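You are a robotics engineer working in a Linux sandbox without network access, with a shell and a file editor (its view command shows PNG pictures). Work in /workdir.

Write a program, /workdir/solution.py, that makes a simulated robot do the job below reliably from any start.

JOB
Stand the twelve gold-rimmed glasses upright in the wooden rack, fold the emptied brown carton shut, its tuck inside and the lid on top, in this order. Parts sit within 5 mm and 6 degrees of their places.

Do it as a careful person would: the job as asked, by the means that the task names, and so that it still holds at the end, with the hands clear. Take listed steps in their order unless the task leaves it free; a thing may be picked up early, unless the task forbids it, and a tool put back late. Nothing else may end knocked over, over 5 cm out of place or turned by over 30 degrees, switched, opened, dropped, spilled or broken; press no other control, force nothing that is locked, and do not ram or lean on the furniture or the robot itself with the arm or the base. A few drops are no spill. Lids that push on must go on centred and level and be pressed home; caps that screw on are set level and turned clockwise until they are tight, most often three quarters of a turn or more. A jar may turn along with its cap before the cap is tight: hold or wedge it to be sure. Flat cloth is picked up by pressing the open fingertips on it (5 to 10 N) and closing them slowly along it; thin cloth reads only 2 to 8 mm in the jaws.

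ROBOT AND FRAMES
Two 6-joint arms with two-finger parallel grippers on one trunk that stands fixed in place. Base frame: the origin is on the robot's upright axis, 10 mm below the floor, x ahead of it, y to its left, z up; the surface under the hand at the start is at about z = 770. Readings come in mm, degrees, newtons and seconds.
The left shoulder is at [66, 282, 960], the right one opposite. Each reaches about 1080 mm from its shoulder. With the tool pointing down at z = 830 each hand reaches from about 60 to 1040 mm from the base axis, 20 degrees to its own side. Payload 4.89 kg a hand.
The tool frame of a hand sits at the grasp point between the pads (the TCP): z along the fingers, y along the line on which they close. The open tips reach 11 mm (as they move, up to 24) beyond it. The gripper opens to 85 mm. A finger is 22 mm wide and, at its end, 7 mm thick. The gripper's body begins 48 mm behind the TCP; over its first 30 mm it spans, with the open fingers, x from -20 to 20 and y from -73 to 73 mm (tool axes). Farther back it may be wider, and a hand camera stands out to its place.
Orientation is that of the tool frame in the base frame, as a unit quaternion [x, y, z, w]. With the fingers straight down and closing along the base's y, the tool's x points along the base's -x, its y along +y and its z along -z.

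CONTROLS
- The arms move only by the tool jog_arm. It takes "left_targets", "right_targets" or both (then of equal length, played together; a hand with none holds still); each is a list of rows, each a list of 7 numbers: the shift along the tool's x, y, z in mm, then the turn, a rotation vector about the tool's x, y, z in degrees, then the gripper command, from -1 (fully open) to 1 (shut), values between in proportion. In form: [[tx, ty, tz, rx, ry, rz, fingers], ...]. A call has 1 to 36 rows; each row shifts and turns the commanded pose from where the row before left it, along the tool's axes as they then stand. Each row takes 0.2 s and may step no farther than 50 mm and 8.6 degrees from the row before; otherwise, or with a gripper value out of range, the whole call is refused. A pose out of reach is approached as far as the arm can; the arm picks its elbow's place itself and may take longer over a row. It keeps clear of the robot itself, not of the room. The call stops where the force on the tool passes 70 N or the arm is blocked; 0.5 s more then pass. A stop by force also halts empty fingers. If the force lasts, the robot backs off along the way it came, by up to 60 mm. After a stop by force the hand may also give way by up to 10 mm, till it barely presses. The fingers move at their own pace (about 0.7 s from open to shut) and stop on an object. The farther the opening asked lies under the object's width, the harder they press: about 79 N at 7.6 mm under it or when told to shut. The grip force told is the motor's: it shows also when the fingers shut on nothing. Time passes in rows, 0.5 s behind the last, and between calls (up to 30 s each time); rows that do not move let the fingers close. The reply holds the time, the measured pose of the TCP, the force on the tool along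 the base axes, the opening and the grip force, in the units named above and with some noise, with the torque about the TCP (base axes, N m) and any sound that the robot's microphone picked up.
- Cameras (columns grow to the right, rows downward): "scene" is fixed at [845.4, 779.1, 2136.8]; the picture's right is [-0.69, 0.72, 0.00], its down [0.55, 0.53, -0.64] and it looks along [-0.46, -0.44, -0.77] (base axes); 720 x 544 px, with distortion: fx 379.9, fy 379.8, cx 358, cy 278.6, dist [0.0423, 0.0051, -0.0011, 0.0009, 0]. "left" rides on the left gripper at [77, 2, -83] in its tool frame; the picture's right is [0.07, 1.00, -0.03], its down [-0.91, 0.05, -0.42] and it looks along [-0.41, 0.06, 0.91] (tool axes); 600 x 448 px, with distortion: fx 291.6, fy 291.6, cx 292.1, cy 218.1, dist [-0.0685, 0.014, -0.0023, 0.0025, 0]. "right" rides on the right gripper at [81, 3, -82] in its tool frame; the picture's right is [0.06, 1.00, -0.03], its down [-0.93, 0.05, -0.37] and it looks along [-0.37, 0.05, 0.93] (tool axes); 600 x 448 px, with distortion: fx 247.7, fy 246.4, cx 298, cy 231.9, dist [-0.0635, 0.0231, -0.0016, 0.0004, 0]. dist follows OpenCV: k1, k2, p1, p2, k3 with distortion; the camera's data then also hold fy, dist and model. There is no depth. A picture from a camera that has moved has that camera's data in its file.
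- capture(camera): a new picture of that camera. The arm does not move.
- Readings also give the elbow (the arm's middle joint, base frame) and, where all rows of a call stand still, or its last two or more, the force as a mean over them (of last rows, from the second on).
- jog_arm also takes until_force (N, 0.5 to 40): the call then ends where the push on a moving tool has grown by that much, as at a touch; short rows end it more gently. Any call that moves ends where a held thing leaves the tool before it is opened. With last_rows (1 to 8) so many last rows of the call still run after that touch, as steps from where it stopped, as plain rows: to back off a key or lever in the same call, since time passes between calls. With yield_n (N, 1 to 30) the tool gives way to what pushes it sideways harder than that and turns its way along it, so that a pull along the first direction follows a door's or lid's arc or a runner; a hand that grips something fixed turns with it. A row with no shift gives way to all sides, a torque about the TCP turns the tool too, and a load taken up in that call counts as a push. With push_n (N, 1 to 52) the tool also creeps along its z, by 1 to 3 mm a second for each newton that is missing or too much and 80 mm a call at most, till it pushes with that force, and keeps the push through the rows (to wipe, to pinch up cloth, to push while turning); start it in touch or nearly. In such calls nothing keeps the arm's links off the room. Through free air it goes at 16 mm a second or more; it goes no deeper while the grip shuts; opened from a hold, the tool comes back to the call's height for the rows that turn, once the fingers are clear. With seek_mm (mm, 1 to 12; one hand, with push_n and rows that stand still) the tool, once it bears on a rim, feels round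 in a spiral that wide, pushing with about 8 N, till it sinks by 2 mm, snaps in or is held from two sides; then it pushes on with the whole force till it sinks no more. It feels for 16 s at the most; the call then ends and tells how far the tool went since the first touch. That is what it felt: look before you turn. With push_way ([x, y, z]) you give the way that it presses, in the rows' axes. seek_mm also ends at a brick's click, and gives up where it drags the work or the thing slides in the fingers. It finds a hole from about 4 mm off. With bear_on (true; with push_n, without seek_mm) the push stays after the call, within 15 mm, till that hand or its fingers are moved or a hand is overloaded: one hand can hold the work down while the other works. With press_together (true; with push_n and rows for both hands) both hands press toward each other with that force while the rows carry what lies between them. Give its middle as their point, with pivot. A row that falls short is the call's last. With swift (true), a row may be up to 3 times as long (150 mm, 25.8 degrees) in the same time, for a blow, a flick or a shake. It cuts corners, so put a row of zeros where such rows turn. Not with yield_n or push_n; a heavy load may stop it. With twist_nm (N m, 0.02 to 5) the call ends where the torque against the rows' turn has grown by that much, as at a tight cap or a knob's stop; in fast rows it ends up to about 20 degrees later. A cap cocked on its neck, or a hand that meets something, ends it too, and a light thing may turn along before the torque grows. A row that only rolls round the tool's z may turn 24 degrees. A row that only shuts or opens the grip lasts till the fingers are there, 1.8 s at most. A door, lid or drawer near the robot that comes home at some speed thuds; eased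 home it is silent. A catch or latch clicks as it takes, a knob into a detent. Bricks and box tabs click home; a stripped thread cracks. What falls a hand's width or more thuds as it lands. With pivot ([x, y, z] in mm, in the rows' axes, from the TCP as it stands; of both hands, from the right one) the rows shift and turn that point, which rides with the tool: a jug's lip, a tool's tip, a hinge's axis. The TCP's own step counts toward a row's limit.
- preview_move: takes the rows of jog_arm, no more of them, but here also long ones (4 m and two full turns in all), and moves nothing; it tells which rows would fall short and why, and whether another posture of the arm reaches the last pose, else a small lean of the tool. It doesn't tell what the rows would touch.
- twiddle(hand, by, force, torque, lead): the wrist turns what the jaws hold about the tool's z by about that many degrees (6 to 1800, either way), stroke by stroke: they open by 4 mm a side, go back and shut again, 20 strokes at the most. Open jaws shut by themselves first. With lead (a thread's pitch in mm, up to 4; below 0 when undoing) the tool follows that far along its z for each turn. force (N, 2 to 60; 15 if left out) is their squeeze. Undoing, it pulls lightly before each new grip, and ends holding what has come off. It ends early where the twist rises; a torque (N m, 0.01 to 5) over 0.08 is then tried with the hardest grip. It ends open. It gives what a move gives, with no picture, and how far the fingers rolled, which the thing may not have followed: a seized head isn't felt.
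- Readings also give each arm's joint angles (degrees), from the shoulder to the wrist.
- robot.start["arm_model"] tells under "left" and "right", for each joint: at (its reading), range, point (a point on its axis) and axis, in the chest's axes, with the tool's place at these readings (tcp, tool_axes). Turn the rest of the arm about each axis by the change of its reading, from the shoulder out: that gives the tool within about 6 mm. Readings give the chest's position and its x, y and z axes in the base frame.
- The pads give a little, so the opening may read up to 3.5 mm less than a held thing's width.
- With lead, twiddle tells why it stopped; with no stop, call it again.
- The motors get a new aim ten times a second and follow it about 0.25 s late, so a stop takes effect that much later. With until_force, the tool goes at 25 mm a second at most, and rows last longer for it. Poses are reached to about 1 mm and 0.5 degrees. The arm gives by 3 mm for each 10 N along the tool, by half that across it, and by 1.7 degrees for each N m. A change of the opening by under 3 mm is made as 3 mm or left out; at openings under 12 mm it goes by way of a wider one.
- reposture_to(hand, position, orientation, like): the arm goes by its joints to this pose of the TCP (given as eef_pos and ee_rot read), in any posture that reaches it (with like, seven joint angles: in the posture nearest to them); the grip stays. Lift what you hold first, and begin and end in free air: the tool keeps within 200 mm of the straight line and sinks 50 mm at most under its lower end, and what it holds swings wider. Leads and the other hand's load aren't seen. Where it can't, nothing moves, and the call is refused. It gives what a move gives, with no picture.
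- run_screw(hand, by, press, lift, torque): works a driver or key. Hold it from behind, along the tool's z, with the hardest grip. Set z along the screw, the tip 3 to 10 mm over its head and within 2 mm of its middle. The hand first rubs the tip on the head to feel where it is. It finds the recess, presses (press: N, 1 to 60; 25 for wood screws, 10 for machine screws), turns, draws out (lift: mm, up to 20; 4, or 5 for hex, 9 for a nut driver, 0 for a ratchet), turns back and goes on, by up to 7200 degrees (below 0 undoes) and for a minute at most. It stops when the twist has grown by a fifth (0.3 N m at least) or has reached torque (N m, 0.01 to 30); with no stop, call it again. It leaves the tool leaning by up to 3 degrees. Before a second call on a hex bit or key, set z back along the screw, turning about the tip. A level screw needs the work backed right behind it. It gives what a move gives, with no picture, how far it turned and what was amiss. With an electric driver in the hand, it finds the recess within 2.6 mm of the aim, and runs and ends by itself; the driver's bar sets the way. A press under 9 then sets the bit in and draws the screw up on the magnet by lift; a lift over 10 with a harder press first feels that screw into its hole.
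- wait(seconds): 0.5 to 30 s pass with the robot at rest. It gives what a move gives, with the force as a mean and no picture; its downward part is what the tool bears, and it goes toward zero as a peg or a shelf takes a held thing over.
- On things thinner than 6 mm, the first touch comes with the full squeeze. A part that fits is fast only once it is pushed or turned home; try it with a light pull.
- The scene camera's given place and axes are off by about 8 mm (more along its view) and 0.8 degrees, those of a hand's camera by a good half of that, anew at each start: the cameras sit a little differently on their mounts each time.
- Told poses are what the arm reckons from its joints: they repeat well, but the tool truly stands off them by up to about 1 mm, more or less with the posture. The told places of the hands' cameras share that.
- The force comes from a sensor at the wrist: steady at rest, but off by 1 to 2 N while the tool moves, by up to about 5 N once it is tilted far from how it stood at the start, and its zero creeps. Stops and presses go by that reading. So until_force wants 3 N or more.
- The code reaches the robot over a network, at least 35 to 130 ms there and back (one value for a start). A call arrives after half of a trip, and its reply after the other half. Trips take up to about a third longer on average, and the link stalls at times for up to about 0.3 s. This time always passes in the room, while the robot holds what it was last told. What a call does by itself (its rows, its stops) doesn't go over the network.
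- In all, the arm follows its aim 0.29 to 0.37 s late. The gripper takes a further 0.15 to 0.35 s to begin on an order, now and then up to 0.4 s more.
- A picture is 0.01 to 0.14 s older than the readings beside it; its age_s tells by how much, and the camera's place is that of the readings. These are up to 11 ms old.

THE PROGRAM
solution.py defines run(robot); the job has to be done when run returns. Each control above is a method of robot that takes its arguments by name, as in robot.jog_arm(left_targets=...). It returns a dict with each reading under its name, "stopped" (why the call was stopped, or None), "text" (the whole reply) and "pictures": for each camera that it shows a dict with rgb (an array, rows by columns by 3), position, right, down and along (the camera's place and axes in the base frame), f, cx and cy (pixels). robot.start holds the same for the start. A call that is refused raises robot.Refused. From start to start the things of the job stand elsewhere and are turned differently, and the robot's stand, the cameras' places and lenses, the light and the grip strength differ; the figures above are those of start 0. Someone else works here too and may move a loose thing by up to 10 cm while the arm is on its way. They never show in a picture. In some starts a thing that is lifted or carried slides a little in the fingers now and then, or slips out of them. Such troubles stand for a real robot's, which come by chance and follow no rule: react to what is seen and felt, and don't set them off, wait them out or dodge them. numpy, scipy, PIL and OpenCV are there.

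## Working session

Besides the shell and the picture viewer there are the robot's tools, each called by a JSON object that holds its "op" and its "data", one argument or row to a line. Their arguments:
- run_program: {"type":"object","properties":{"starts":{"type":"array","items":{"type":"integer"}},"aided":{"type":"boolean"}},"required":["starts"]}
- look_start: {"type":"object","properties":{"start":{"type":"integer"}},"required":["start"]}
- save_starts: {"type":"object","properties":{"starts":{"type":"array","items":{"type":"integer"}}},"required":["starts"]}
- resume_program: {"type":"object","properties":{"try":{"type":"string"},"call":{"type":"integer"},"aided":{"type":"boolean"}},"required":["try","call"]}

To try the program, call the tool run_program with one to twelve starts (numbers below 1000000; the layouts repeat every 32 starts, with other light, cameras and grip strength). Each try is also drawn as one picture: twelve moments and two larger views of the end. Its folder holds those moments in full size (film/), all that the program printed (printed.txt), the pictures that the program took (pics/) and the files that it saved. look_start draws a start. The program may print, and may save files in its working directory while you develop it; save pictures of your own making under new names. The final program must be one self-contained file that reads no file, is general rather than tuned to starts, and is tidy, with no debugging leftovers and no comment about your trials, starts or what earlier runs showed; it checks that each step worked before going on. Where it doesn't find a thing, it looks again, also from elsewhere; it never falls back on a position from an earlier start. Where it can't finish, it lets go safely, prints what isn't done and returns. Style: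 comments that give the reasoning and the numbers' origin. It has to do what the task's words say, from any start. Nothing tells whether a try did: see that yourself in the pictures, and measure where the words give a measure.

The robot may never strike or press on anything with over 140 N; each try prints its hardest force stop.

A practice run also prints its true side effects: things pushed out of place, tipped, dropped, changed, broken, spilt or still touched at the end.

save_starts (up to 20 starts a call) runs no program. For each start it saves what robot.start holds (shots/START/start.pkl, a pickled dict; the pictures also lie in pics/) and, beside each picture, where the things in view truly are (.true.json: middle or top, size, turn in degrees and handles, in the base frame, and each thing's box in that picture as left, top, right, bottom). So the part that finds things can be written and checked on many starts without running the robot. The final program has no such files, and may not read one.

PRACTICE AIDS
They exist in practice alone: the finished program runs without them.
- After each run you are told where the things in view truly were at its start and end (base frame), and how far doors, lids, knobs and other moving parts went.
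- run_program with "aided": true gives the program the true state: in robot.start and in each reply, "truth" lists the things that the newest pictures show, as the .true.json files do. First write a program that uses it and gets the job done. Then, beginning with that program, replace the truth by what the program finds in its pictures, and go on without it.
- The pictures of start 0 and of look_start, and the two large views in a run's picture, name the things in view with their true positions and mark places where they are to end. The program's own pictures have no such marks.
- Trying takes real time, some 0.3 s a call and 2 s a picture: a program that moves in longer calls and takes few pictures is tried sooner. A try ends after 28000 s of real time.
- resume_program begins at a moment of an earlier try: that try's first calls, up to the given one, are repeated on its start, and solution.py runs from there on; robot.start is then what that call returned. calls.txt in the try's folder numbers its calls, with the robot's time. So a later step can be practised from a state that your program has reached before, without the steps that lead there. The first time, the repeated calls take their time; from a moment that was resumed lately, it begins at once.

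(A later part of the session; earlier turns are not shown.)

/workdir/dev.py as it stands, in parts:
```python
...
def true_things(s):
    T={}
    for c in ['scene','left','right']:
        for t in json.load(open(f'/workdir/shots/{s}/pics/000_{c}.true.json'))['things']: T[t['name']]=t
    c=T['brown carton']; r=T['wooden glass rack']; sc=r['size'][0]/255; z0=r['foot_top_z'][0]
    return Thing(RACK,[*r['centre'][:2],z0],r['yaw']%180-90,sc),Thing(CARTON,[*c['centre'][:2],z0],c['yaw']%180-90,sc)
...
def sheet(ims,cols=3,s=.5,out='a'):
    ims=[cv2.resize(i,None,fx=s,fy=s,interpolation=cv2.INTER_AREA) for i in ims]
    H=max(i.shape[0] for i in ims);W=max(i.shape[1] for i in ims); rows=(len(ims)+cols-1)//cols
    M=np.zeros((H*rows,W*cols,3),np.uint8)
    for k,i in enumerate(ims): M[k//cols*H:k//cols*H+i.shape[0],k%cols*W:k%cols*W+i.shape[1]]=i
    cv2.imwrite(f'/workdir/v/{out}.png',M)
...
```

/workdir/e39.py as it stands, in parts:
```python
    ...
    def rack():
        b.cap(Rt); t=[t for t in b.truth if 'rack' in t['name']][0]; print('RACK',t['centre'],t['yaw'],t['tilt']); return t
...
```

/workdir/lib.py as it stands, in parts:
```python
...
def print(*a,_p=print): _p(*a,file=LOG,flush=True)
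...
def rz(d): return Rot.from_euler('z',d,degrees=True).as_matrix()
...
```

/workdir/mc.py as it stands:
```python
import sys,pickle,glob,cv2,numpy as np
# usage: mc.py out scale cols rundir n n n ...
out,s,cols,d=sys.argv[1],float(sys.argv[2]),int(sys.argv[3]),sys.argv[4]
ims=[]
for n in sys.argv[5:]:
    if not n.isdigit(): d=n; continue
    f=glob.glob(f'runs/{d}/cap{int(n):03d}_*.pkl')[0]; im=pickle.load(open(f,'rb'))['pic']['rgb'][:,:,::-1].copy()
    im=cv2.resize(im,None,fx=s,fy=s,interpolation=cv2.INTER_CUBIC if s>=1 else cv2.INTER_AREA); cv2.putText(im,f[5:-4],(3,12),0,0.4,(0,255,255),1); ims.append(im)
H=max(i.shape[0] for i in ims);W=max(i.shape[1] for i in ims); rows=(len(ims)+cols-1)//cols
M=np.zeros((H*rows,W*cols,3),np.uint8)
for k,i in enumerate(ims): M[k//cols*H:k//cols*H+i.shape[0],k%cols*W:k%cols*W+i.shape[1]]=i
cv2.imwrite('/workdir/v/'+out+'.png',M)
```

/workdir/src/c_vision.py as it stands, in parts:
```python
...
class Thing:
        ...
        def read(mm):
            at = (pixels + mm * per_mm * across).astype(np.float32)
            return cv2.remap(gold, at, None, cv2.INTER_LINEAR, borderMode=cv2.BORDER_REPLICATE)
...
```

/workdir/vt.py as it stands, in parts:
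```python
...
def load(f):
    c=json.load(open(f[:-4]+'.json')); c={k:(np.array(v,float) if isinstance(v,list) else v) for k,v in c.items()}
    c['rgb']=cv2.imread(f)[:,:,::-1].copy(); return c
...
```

```bash
cd /workdir && grep -E "#|RACK" runs/057_start0/log.txt | sed 's/\.0\b//g; s/  */ /g; s/slotted //' | cut -c1-220; ls runs/057_start0/*.pkl | tail -12 | tr '\n' ' '; python3 mc.py a 1 2 057_start0 12 13 058_start0 12 9
```

```text
RACK [694, -106, 778] -74 0
RACK [693, -106, 778] -74 0
RACK [693, -106, 790] -74 0
RACK [693, -107, 872] -74 0
RACK [695, 37, 872] -87 0
RACK [695, 37, 858] -87 0
 # 9 [688, 168, 802] -87 0 | lid -0 [773, 172, 839] [711, 169, 843]
RACK [690, 153, 857] -87 0
RACK [690, 153, 854] -87 1
 # 12 [688, 168, 802] -87 0 | lid -0 [772, 172, 839] [710, 169, 842] | top flap -0 [595, 164, 836] [621, 165, 841]
RACK [690, 153, 853] -88 3
 # 14 [687, 168, 802] -88 0 | lid -0 [772, 172, 839] [709, 169, 842]
 # 19 [686, 169, 802] -88 0
runs/057_start0/cap008_right.pkl runs/057_start0/cap009_left.pkl runs/057_start0/cap010_right.pkl runs/057_start0/cap011_right.pkl runs/057_start0/cap012_left.pkl runs/057_start0/cap013_right.pkl runs/057_start0/cap014_left.pkl runs/057_start0/cap015_right.pkl runs/057_start0/cap016_right.pkl runs/057_start0/cap017_left.pkl runs/057_start0/cap018_right.pkl runs/057_start0/cap019_scene.pkl 
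```

View /workdir/v/a.png

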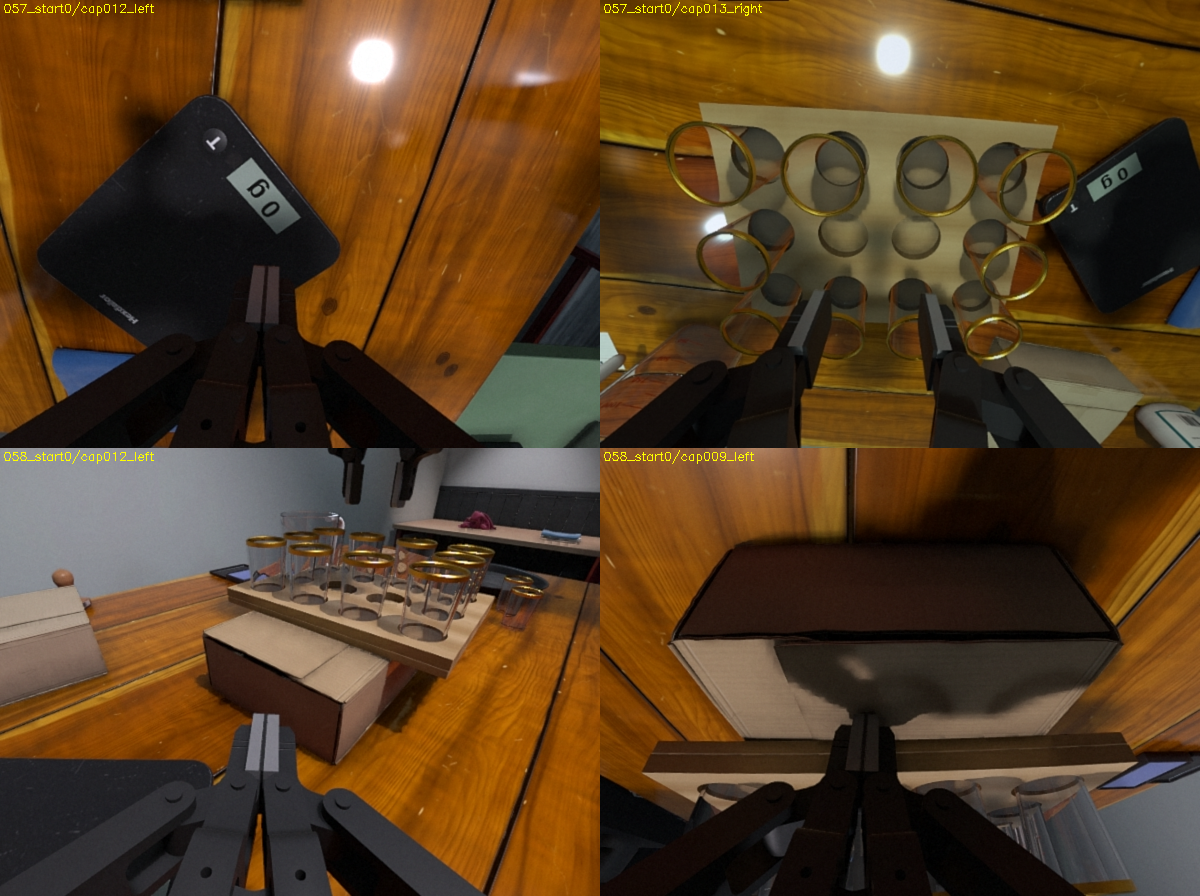

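```bash
cd /workdir && grep -o ".\{0,60\}wait(seconds=[0-9]*).\{0,30\}" runs/0[2-5]*/solution.py | grep -E "seconds=[0-9]{2}" | cut -c1-220; cat e27.py e34.py | cut -c1-240
```

```text
runs/031_start0/solution.py:    robot.wait(seconds=20); hinge(b,(L,Rt),True)
runs/032_start9/solution.py:    robot.wait(seconds=30); hinge(b,(L,))
runs/034_start9/solution.py:    for k in range(4): robot.wait(seconds=30)
runs/040_start13/solution.py:    for k in range(30): robot.wait(seconds=30)
runs/046_start0/solution.py:    hinge(b,(L,Rt)); robot.wait(seconds=10)
def run(robot):
    b=Bot(robot); L,Rt='left','right'
    pk=np.array([694,-105,769+18])+rz(16)@[-62.5,-31,0]
    R=rz(16)@DOWN
    b.go(Rt,[(pk+Z*80,R,1)]); sync(b,Rt)
    b.go(Rt,[(pk+Z*(24-6),R)],step=15)
    b.go(Rt,[(pk+Z*(24-6)+[-60,0,0],R)],step=10)
    b.go(Rt,[(pk+Z*(24-6)+[-170,0,0],R)],step=10)
    b.go(Rt,[(pk+Z*(150)+[-170,0,0],R)])
def run(robot):
    global C,yaw
    b=Bot(robot); b.g={L:1,Rt:1}
    p,R=b.cmd[L]; b.go(L,[(p+25*Z,R)],step=3); b.go(L,[(p+120*Z,R)])
    t=hinge(b,(L,Rt),True)['']; yaw=t['yaw']+91.3; C=np.r_[t['centre'][:2],769]+rz(yaw)@[.8,-15,0]
    RR=rz(yaw)@join([30,-30,0]); RL=rz(yaw-90)@DOWN; R0=rz(yaw)@join([20,-50,0]); RV=rz(yaw)@join([15,0,0])
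    b.go(L,[(P(53,51.3,160),RL,1),(P(53,51.3,65+24+2),RL)]); b.still(L,5,push_n=10,bear_on=True)
    b.go(Rt,[on(RV,[-225,90],[-1,0],-77)]); sync(b,Rt)
    b.go(Rt,[on(RV,w,[-1,0],-77) for w in ([-215,25],[-180,35],[-157,46])],step=5); hinge(b,(Rt,),True)
    b.go(Rt,[on(RV,w,[-1,0],-77) for w in ([-163,50],[-163,90],[-140,90],[-140,60],[-142,45],[-140,38])],step=4); hinge(b,(Rt,),True)
    b.go(Rt,[on(RV,w,[-1,0],-77) for w in ([-130,100],[-230,100])],step=10); hinge(b,(Rt,),True)
```

```bash
cd /workdir && cat > t17.py <<'EOF'
exec(open('dev.py').read())
def things(s):
    T={}
    for c in ['scene','left','right']:
        for t in json.load(open(f'/workdir/shots/{s}/pics/000_{c}.true.json'))['things']: T[t['name']]=t
    return T
def px(p): return np.round([ (620-p[1])*.2, (1250-p[0])*.2]).astype(int)
def poly(im,P,c): cv2.polylines(im,[np.array([px(p) for p in P])],True,c,1,cv2.LINE_AA)
def base(s):
    im=np.full((210,240,3),255,np.uint8); T=things(s); rack,carton=true_things(s)
    for n,t in T.items():
        if 'size' in t and not any(k in n for k in('gold','brown carton','rack')) and t['centre'][2]>750:
            a,b=np.array(t['size'][:2])/2
            poly(im,[np.array(t['centre'])+rz(t.get('yaw',0))@[i*a,j*b,0] for i,j in((1,1),(1,-1),(-1,-1),(-1,1))],(0,0,200) if t['size'][2]>60 else (150,150,150))
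    poly(im,[rack.at(i*96.6,j*127.5,0) for i,j in((1,1),(1,-1),(-1,-1),(-1,1))],(0,140,0))
    for a,b in((-82,82),(-215,147)): poly(im,[carton.at(u,v,0) for u,v in((a,104),(a,-104),(b,-104),(b,104))],(0,80,160))
    for y in(420,-420): cv2.circle(im,tuple(px([60,y])),int(885*.2),(255,180,180),1)
    cv2.circle(im,tuple(px([440,20])),2,(255,0,0),-1)
    cv2.putText(im,str(s),(3,205),0,.5,(0,0,0),1); im[:,0]=0; im[0]=0
    return im,rack,carton,T
if __name__=='__main__':
    sheet([base(s)[0] for s in range(32)],7,1)
    print({n:t.get('size') for n,t in things(5).items()})
EOF
python3 t17.py
```

```text
{'wooden glass rack': [249.0, 189.0, 18.0], 'gold-rimmed shot glass': [45.0, 45.0, 62.0], 'brown carton': [203.0, 160.0, 64.0], 'kitchen scale tare button': None, 'kitchen scale': [170.0, 220.0, 18.0]}
```

View /workdir/v/a.png

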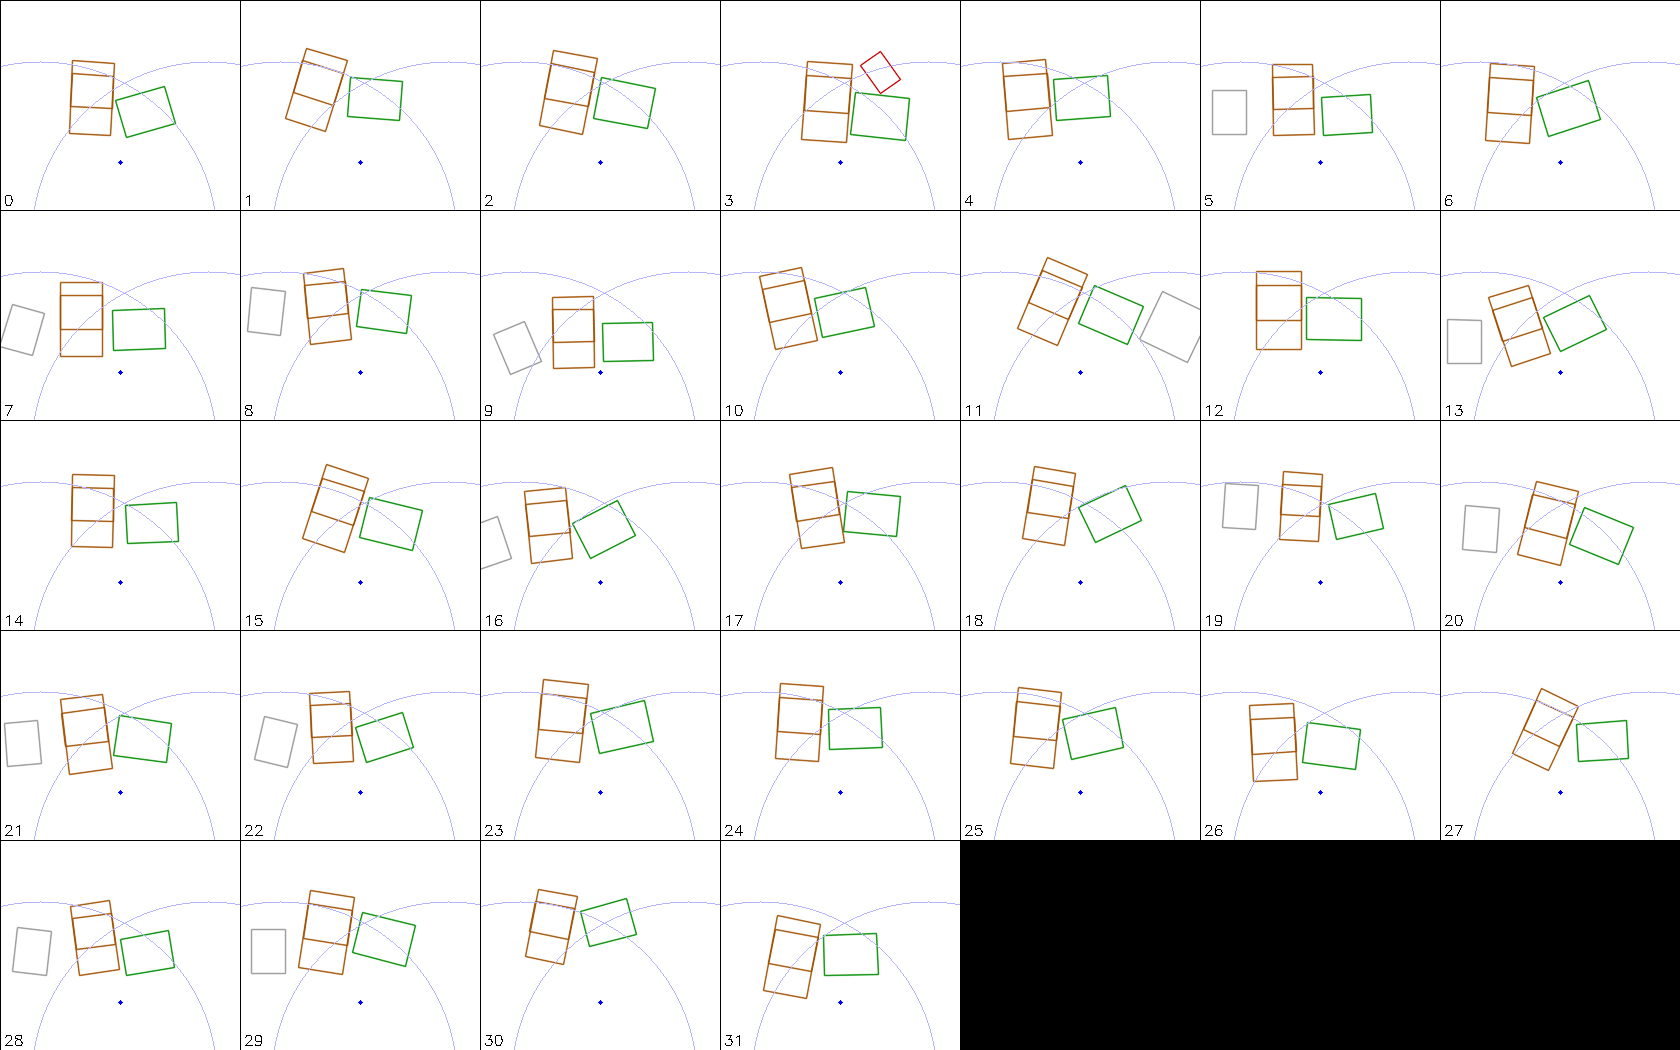

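```bash
cd /workdir && ls -t t*.py | head -5 && grep -l find_rim t*.py && cat t14.py t15.py | cut -c1-260; python3 - <<'EOF'
import pickle
d=pickle.load(open('/workdir/shots/0/start.pkl','rb')); print(d.keys(), d['pictures']['left'].keys(), type(d['pictures']['left']['position']))
print(d['arm_model']['left']['point'], d['arm_model']['left']['range'])
EOF
grep -h "stopped" runs/0*/log.txt | grep -o "stopped in row.*" | sed 's/row [0-9]*/row N/; s/{.*//; s/[0-9.]\+/N/g; s/left\|right/H/g' | sort | uniq -c | sort -rn | cut -c1-420
```

```text
t17.py
t16.py
t15.py
t14.py
t13.py
t13.py
t14.py
t15.py
exec(open('dev.py').read())
VV=[]
for s in (0,5,6,7,12,16,21):
    run=f'059_start{s}' if s else '014_start0'; (K,C),M,e=cal(run)
    VV+=[(K,g,cap(run,n,M)) for n,g in tags(run).items() if g in('carry','hover','placed') and (n>34 or g=='carry')]
for RR,KK in ((21.9,0),(21.9,.6),(22.3,0),(22.3,.6),(22.3,-.6)):
  R={}
  for K,g,v in VV:
        sc=K.size; GH=63.3*sc; gl=[t for t in v.truth if 'gold' in t['name']]
        def near(p): return min(gl,key=lambda t:np.linalg.norm(t['centre']-p))
        p,Q=v.tool; a=Z; c0=p+5*Q[:,2] if v.h==RIGHT else p+6*Z
        if g=='placed': c0=c0-90*Z
        c,a,q=find_rim(v,c0,sc,10,a,(5,5,5,8)); t=near(c0-a*GH/2); x=unit(Q[:,0]*[1,1,0]); F=np.c_[x,np.cross(Z,x),Z]
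        if np.linalg.norm(t['centre']-c0)<50: R.setdefault((g,v.h),[]).append([*((c-a*GH/2-t['centre'])@F),*np.degrees(a@F)[:2],*((c0-t['centre'])@F)[:2]])
  print(RR,KK)
  for k,r in R.items(): r=np.array(r); print('  ',k,len(r),'mean',np.median(r,0),'sd',r.std(0))
exec(open('dev.py').read())
VV=[]
for s in (0,5,6,7,12,16,21):
    run=f'059_start{s}' if s else '014_start0'; (K,C),M,e=cal(run)
    VV+=[(K,g,cap(run,n,M)) for n,g in tags(run).items() if g in('carry',) and n>34]
for RR,KK in ((22.15,.4),):
  R={}
  for K,g,v in VV:
        sc=K.size; GH=63.3*sc; gl=[t for t in v.truth if 'gold' in t['name']]
        def near(p): return min(gl,key=lambda t:np.linalg.norm(t['centre']-p))
        p,Q=v.tool; a=Z; c0=p+5*Q[:,2] if v.h==RIGHT else p+6*Z
        if g=='placed': c0=c0-90*Z
        c,a,q=find_rim(v,c0,sc,10,a,(5,5,5,8)); t=near(c0-a*GH/2); x=unit(Q[:,0]*[1,1,0]); F=np.c_[x,np.cross(Z,x),Z]
        if np.linalg.norm(t['centre']-c0)<50: R.setdefault((g,v.h,v.name.split()[0]),[]).append([*((c-a*GH/2-t['centre'])@F),*np.degrees(a@F)[:2],*((c0-t['centre'])@F)[:2]])
  print(RR,KK)
  for k,r in R.items(): r=np.array(r); print('  ',k,len(r),'mean',np.median(r,0),'sd',r.std(0))
dict_keys(['stopped', 'text', 't', 'left_eef_pos', 'left_ee_rot', 'left_force', 'left_torque', 'left_finger_gap', 'left_grasp_force', 'left_joint angles', 'left_elbow', 'right_eef_pos', 'right_ee_rot', 'right_force', 'right_torque', 'right_finger_gap', 'right_grasp_force', 'right_joint angles', 'right_elbow', 'chest position', 'chest axes', 'pictures', 'arm_model']) dict_keys(['position', 'right', 'down', 'along', 'f', 'cx', 'cy', 'fy', 'dist', 'model', 'age_s', 'rgb']) <class 'numpy.ndarray'>
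[[60.0, 420.0, 0.0], [66.5, 282.2, 0.0], [66.5, 282.2, 0.0], [101.4, 414.9, 423.0], [487.1, 433.2, 355.6], [493.1, 306.3, 355.6], [592.8, 311.1, 255.4]] [[-170.0, 170.0], [-95.0, 112.0], [0.0, 0.0], [2.0, 164.0], [-66.0, 273.0], [-170.0, 170.0], [-175.0, 175.0]]
    112 stopped in row N (H hand): the force on the tool changed by as much as was asked; the commanded pose now lies on the row's line, as far along as the tool got 
     11 stopped in row N (H hand): the held thing H the tool; the commanded pose is now the measured one 
      2 stopped in row N (H hand): the arm was blocked (forearm on something outside); the commanded pose is now the measured one 
      1 stopped in row N (H hand): the force on the tool passed its limit at N N (the readings are from after the stop); the commanded pose is now the measured one 
```

```bash
cd /workdir/runs && for d in 020 021 022 023 024 025 034 048 049 050 052 053 054; do echo -n "$d: "; grep "#" ${d}_*/log.txt | sed -n 's/.*# \([0-9]*\) .*slotted tuck \([-0-9.]*\).*/\1:\2/p' | tr '\n' ' '; echo; done; cd ..; cat e13.py e19.py | cut -c1-220; for d in 048 052 053; do diff runs/${d}_start0/solution.py runs/054_start0/solution.py | grep '^<' | cut -c1-200; echo; done
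```

```text
020: 1:0.9 2:5.3 4:5.4 5:5.4 6:5.4 7:5.4 8:5.4 10:5.4 11:5.4 12:5.4 13:5.4 14:5.4 15:5.4 17:5.4 
021: 1:0.9 2:10.8 3:10.7 4:10.7 5:10.7 6:10.7 7:10.7 10:10.7 17:10.7 
022: 1:9.8 2:3.9 3:6.0 4:6.0 5:6.1 6:6.1 7:6.1 
023: 
024: 1:-0.7 3:0.3 5:0.3 7:0.3 9:0.3 11:0.3 13:0.3 15:0.3 17:0.3 19:0.3 21:0.3 
025: 
034: 6:40.6 
048: 1:24.6 2:25.1 4:7.1 6:7.1 8:7.1 10:7.1 12:7.1 14:7.1 16:7.2 
049: 1:25.9 2:25.9 3:25.9 4:29.8 5:30.4 7:30.4 9:30.4 11:30.5 13:30.5 15:30.9 
050: 1:26.0 2:26.0 
052: 1:25.7 2:25.8 4:-10.0 6:-9.9 8:-9.9 12:-9.9 14:-9.9 16:-9.9 
053: 1:27.1 2:27.1 4:25.0 
054: 1:1.9 2:2.5 4:2.3 6:2.4 7:2.4 8:21.3 9:39.3 10:43.9 11:72.0 13:72.0 15:72.0 17:72.0 19:72.0 21:72.0 
def run(robot):
    b=Bot(robot); L,Rt='left','right'; yaw=-1.4; C=np.array([796.5,147,769.])
    def P(u,v,z): return C+rz(yaw)@[u,v,z]
    def e(a): return np.array([-np.cos(np.radians(a)),np.sin(np.radians(a))])
    def Q(w,v=0): return P(w[0],v,w[1])
    RR=rz(yaw)@join([30,-30,0]); g=0
    b.go(Rt,[([560,-100,980],rz(-80)@DOWN),([450,-100,950],RR,G(g))])
    F0=np.array([-81.5,2]); B0=np.array([81.5,2])
    def TT(a,f): return F0+66*e(a)+53*e(a+f)
    def pinch(a,f=0): return Q(TT(a,f)+31*e(a+f+90),70),rz(yaw)@ry(a+f)@rz(-90)@DOWN
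    p,R=pinch(0); RL=R
    b.go(L,[(p+60*Z,R,G(40))]); sync(b,L)
    b.go(L,[(p,R),(p,R,1)],step=15)
    C+=[-110,20,0]
    b.go(L,[pinch(3)],step=12); b.still(L,3)
    b.go(L,[pinch(x) for x in np.linspace(4,72,18)])
    V=np.array([[a*x,c*y,z] for x,y,z in((11,6.5,24),(7.5,13.5,18)) for a in(-1,1) for c in(-1,1)])@RR.T
    def corner(w,x,v=-35):
        n=rz(yaw)@[-1,0,0] if x<0 else Z
        return Q(w,v)-V[np.argmin(V@n)],RR
    p=corner(F0+76*e(55),-11)[0]
    b.go(Rt,[(p+[-70,0,60],RR),(p+[-40,0,0],RR)]); sync(b,Rt); hinge(b,(Rt,),True)
    b.go(Rt,[corner(F0+76*e(a),-11) for a in (55,62,70)],step=15); b.still(Rt,3)
    p,R=b.cmd[L]; b.go(L,[(p,R,G(30)),(p-45*R[:,2],R),(P(53,51.3,65+24+30),RL,1)]); sync(b,L); hinge(b,(L,Rt)); b.still(Rt,3)
    b.go(L,[(P(53,51.3,65+24+4),RL)]); b.go(L,[(P(53,51.3,65+24-8),RL)],step=2,until_force=6); b.still(L,4,push_n=8,bear_on=True)
    def arc(a):
        n=e(a-90); n3=rz(yaw)@[n[0],0,n[1]]; x=-11*np.clip((118-a)/20,-1,1)
        return corner(F0+76*e(a),x)
    for a,z in ((70,80),(80,89),(89,96),(96,104),(104,110)):
        b.go(Rt,[corner(F0+79*e(x),-11) for x in np.linspace(a,z,4)]); b.still(Rt,3); hinge(b,(L,Rt))
    b.go(Rt,[corner(np.array([-50,76]),11)],step=4); b.still(Rt,3); hinge(b,(L,Rt))
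    b.go(Rt,[corner(np.array([-50,62]),11)],step=2,until_force=8); b.still(Rt,4,push_n=10); print(b.last['text'][-300:]); hinge(b,(L,Rt),True)
    sync(b,Rt); p=b.cmd[Rt][0]
    for k in (6,14): b.go(Rt,[(p+k*Z,RR)],step=2); b.still(Rt,3); hinge(b,(L,Rt))
yaw=1.4; C=np.array([674,155.4,760.]); sc=0.98
def lid(a,l): return on(RL,sc*(B0+68*e(90+a)+97*e(l+a)),e(l+a+90),0)
def run(robot):
    b=Bot(robot); b.g={L:1,Rt:-1}
    arc=[lid(x,0) for x in np.linspace(0,60,30)]+[lid(60,x) for x in np.linspace(3,66,22)]
    def shut(): b.go(L,arc[::-2]+arc[:1])
    def rel(tag): b.go(L,arc); robot.wait(seconds=3); print(tag); hinge(b,(L,))
    b.go(L,arc[30:]); robot.wait(seconds=3); hinge(b,(L,))
    shut(); rel('plain')
    shut()
    for k in range(4): robot.wait(seconds=30)
    rel('held')
    shut(); b.still(L,12,push_n=40); b.still(L,10,push_n=40); sync(b,L); rel('pressed')
    shut(); b.go(L,[on(RL,[74*sc,71*sc],[0,1],0)],step=8); b.still(L,12,push_n=20)
    sync(b,L); p=b.cmd[L][0]; b.go(L,[(p+[0,80,0],RL),(p+[0,-80,0],RL),(p,RL)],step=10,push_n=6); sync(b,L)
    b.go(L,[on(RL,[74*sc,72*sc],[0,1],0),lid(1,0)],step=8); rel('stroked')
    shut(); b.still(L,5,push_n=8); sync(b,L); p=b.cmd[L][0]
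    b.go(L,[(p+[-60,0,260],RL)],step=140,swift=True); print('swift'); hinge(b,(L,))
<     R0=rz(yaw)@join([20,-50,0]); RR=rz(yaw)@join([30,-30,0]); RL=rz(yaw-90)@DOWN
<     def pinch(a,t): return Q(F0+119*e(a)+31*e(a+t+90),77),rz(yaw)@ry(a+t)@rz(-90)@DOWN
<     b.go(L,[pinch(x,x*42/35) for x in np.linspace(4,35,18)]); hinge(b,(L,),True)
<     p=sup(30,95,R0)[0]
<     b.go(Rt,[sup(30,95,R0)],step=8); hinge(b,(Rt,),True)
<     p,R=b.cmd[L]; b.go(L,[(p,R,G(14)),(p-30*R[:,2],R),(p-30*R[:,2]+60*Z,R),(P(53,51.3,65+24+30),RL,1)]); sync(b,L); hinge(b,(L,Rt))
<     b.go(Rt,[sup(a,95-(a-30)*.45,join(split(R0)+(split(RR)-split(R0))*(a-30)/40)) for a in np.linspace(30,70,12)]); hinge(b,(L,Rt))
<     b.go(Rt,[on(RR,F0+79*e(x),[-1,0],-45) for x in np.linspace(70,89,6)]); hinge(b,(L,Rt),True); print('MID')

<     R0=rz(yaw)@join([20,-50,0]); RR=rz(yaw)@join([30,-30,0]); RL=rz(yaw-90)@DOWN
<     b.go(L,[pinch(x,x*36/49,-x*9/49) for x in np.linspace(4,49,18)]); hinge(b,(L,),True)
<     p=sup(41,95,R0)[0]
<     b.go(Rt,[sup(41,95,R0)],step=8); hinge(b,(Rt,),True)
<     p,R=b.cmd[L]; b.go(L,[(p,R,G(14)),(p-30*R[:,2],R),(p-30*R[:,2]+80*Z,R),(P(-20,51.3,200),RL),(P(53,51.3,65+24+30),RL,1)]); sync(b,L); hinge(b,(L,Rt))
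<     b.go(Rt,[sup(a,95-(a-41)*.6,join(split(R0)+(split(RR)-split(R0))*(a-41)/29)) for a in np.linspace(41,70,12)]); hinge(b,(L,Rt))
<     b.go(Rt,[on(RR,F0+79*e(x),[-1,0],-45) for x in np.linspace(70,89,6)]); hinge(b,(L,Rt),True); print('MID')

<     R0=rz(yaw)@join([20,-50,0]); RR=rz(yaw)@join([30,-30,0]); RL=rz(yaw-90)@DOWN
<     b.go(L,[pinch(x,x*33/44,0*x) for x in np.linspace(4,44,18)]); hinge(b,(L,),True)
<     p=sup(41,95,R0)[0]
<     b.go(Rt,[sup(41,95,R0)],step=8); hinge(b,(Rt,),True)
<     b.go(Rt,[sup(a,95-(a-41)*.6,join(split(R0)+(split(RR)-split(R0))*(a-41)/29)) for a in np.linspace(41,70,12)]); hinge(b,(L,Rt))
<     b.go(Rt,[on(RR,F0+79*e(x),[-1,0],-45) for x in np.linspace(70,89,6)]); hinge(b,(L,Rt),True); print('MID')
```

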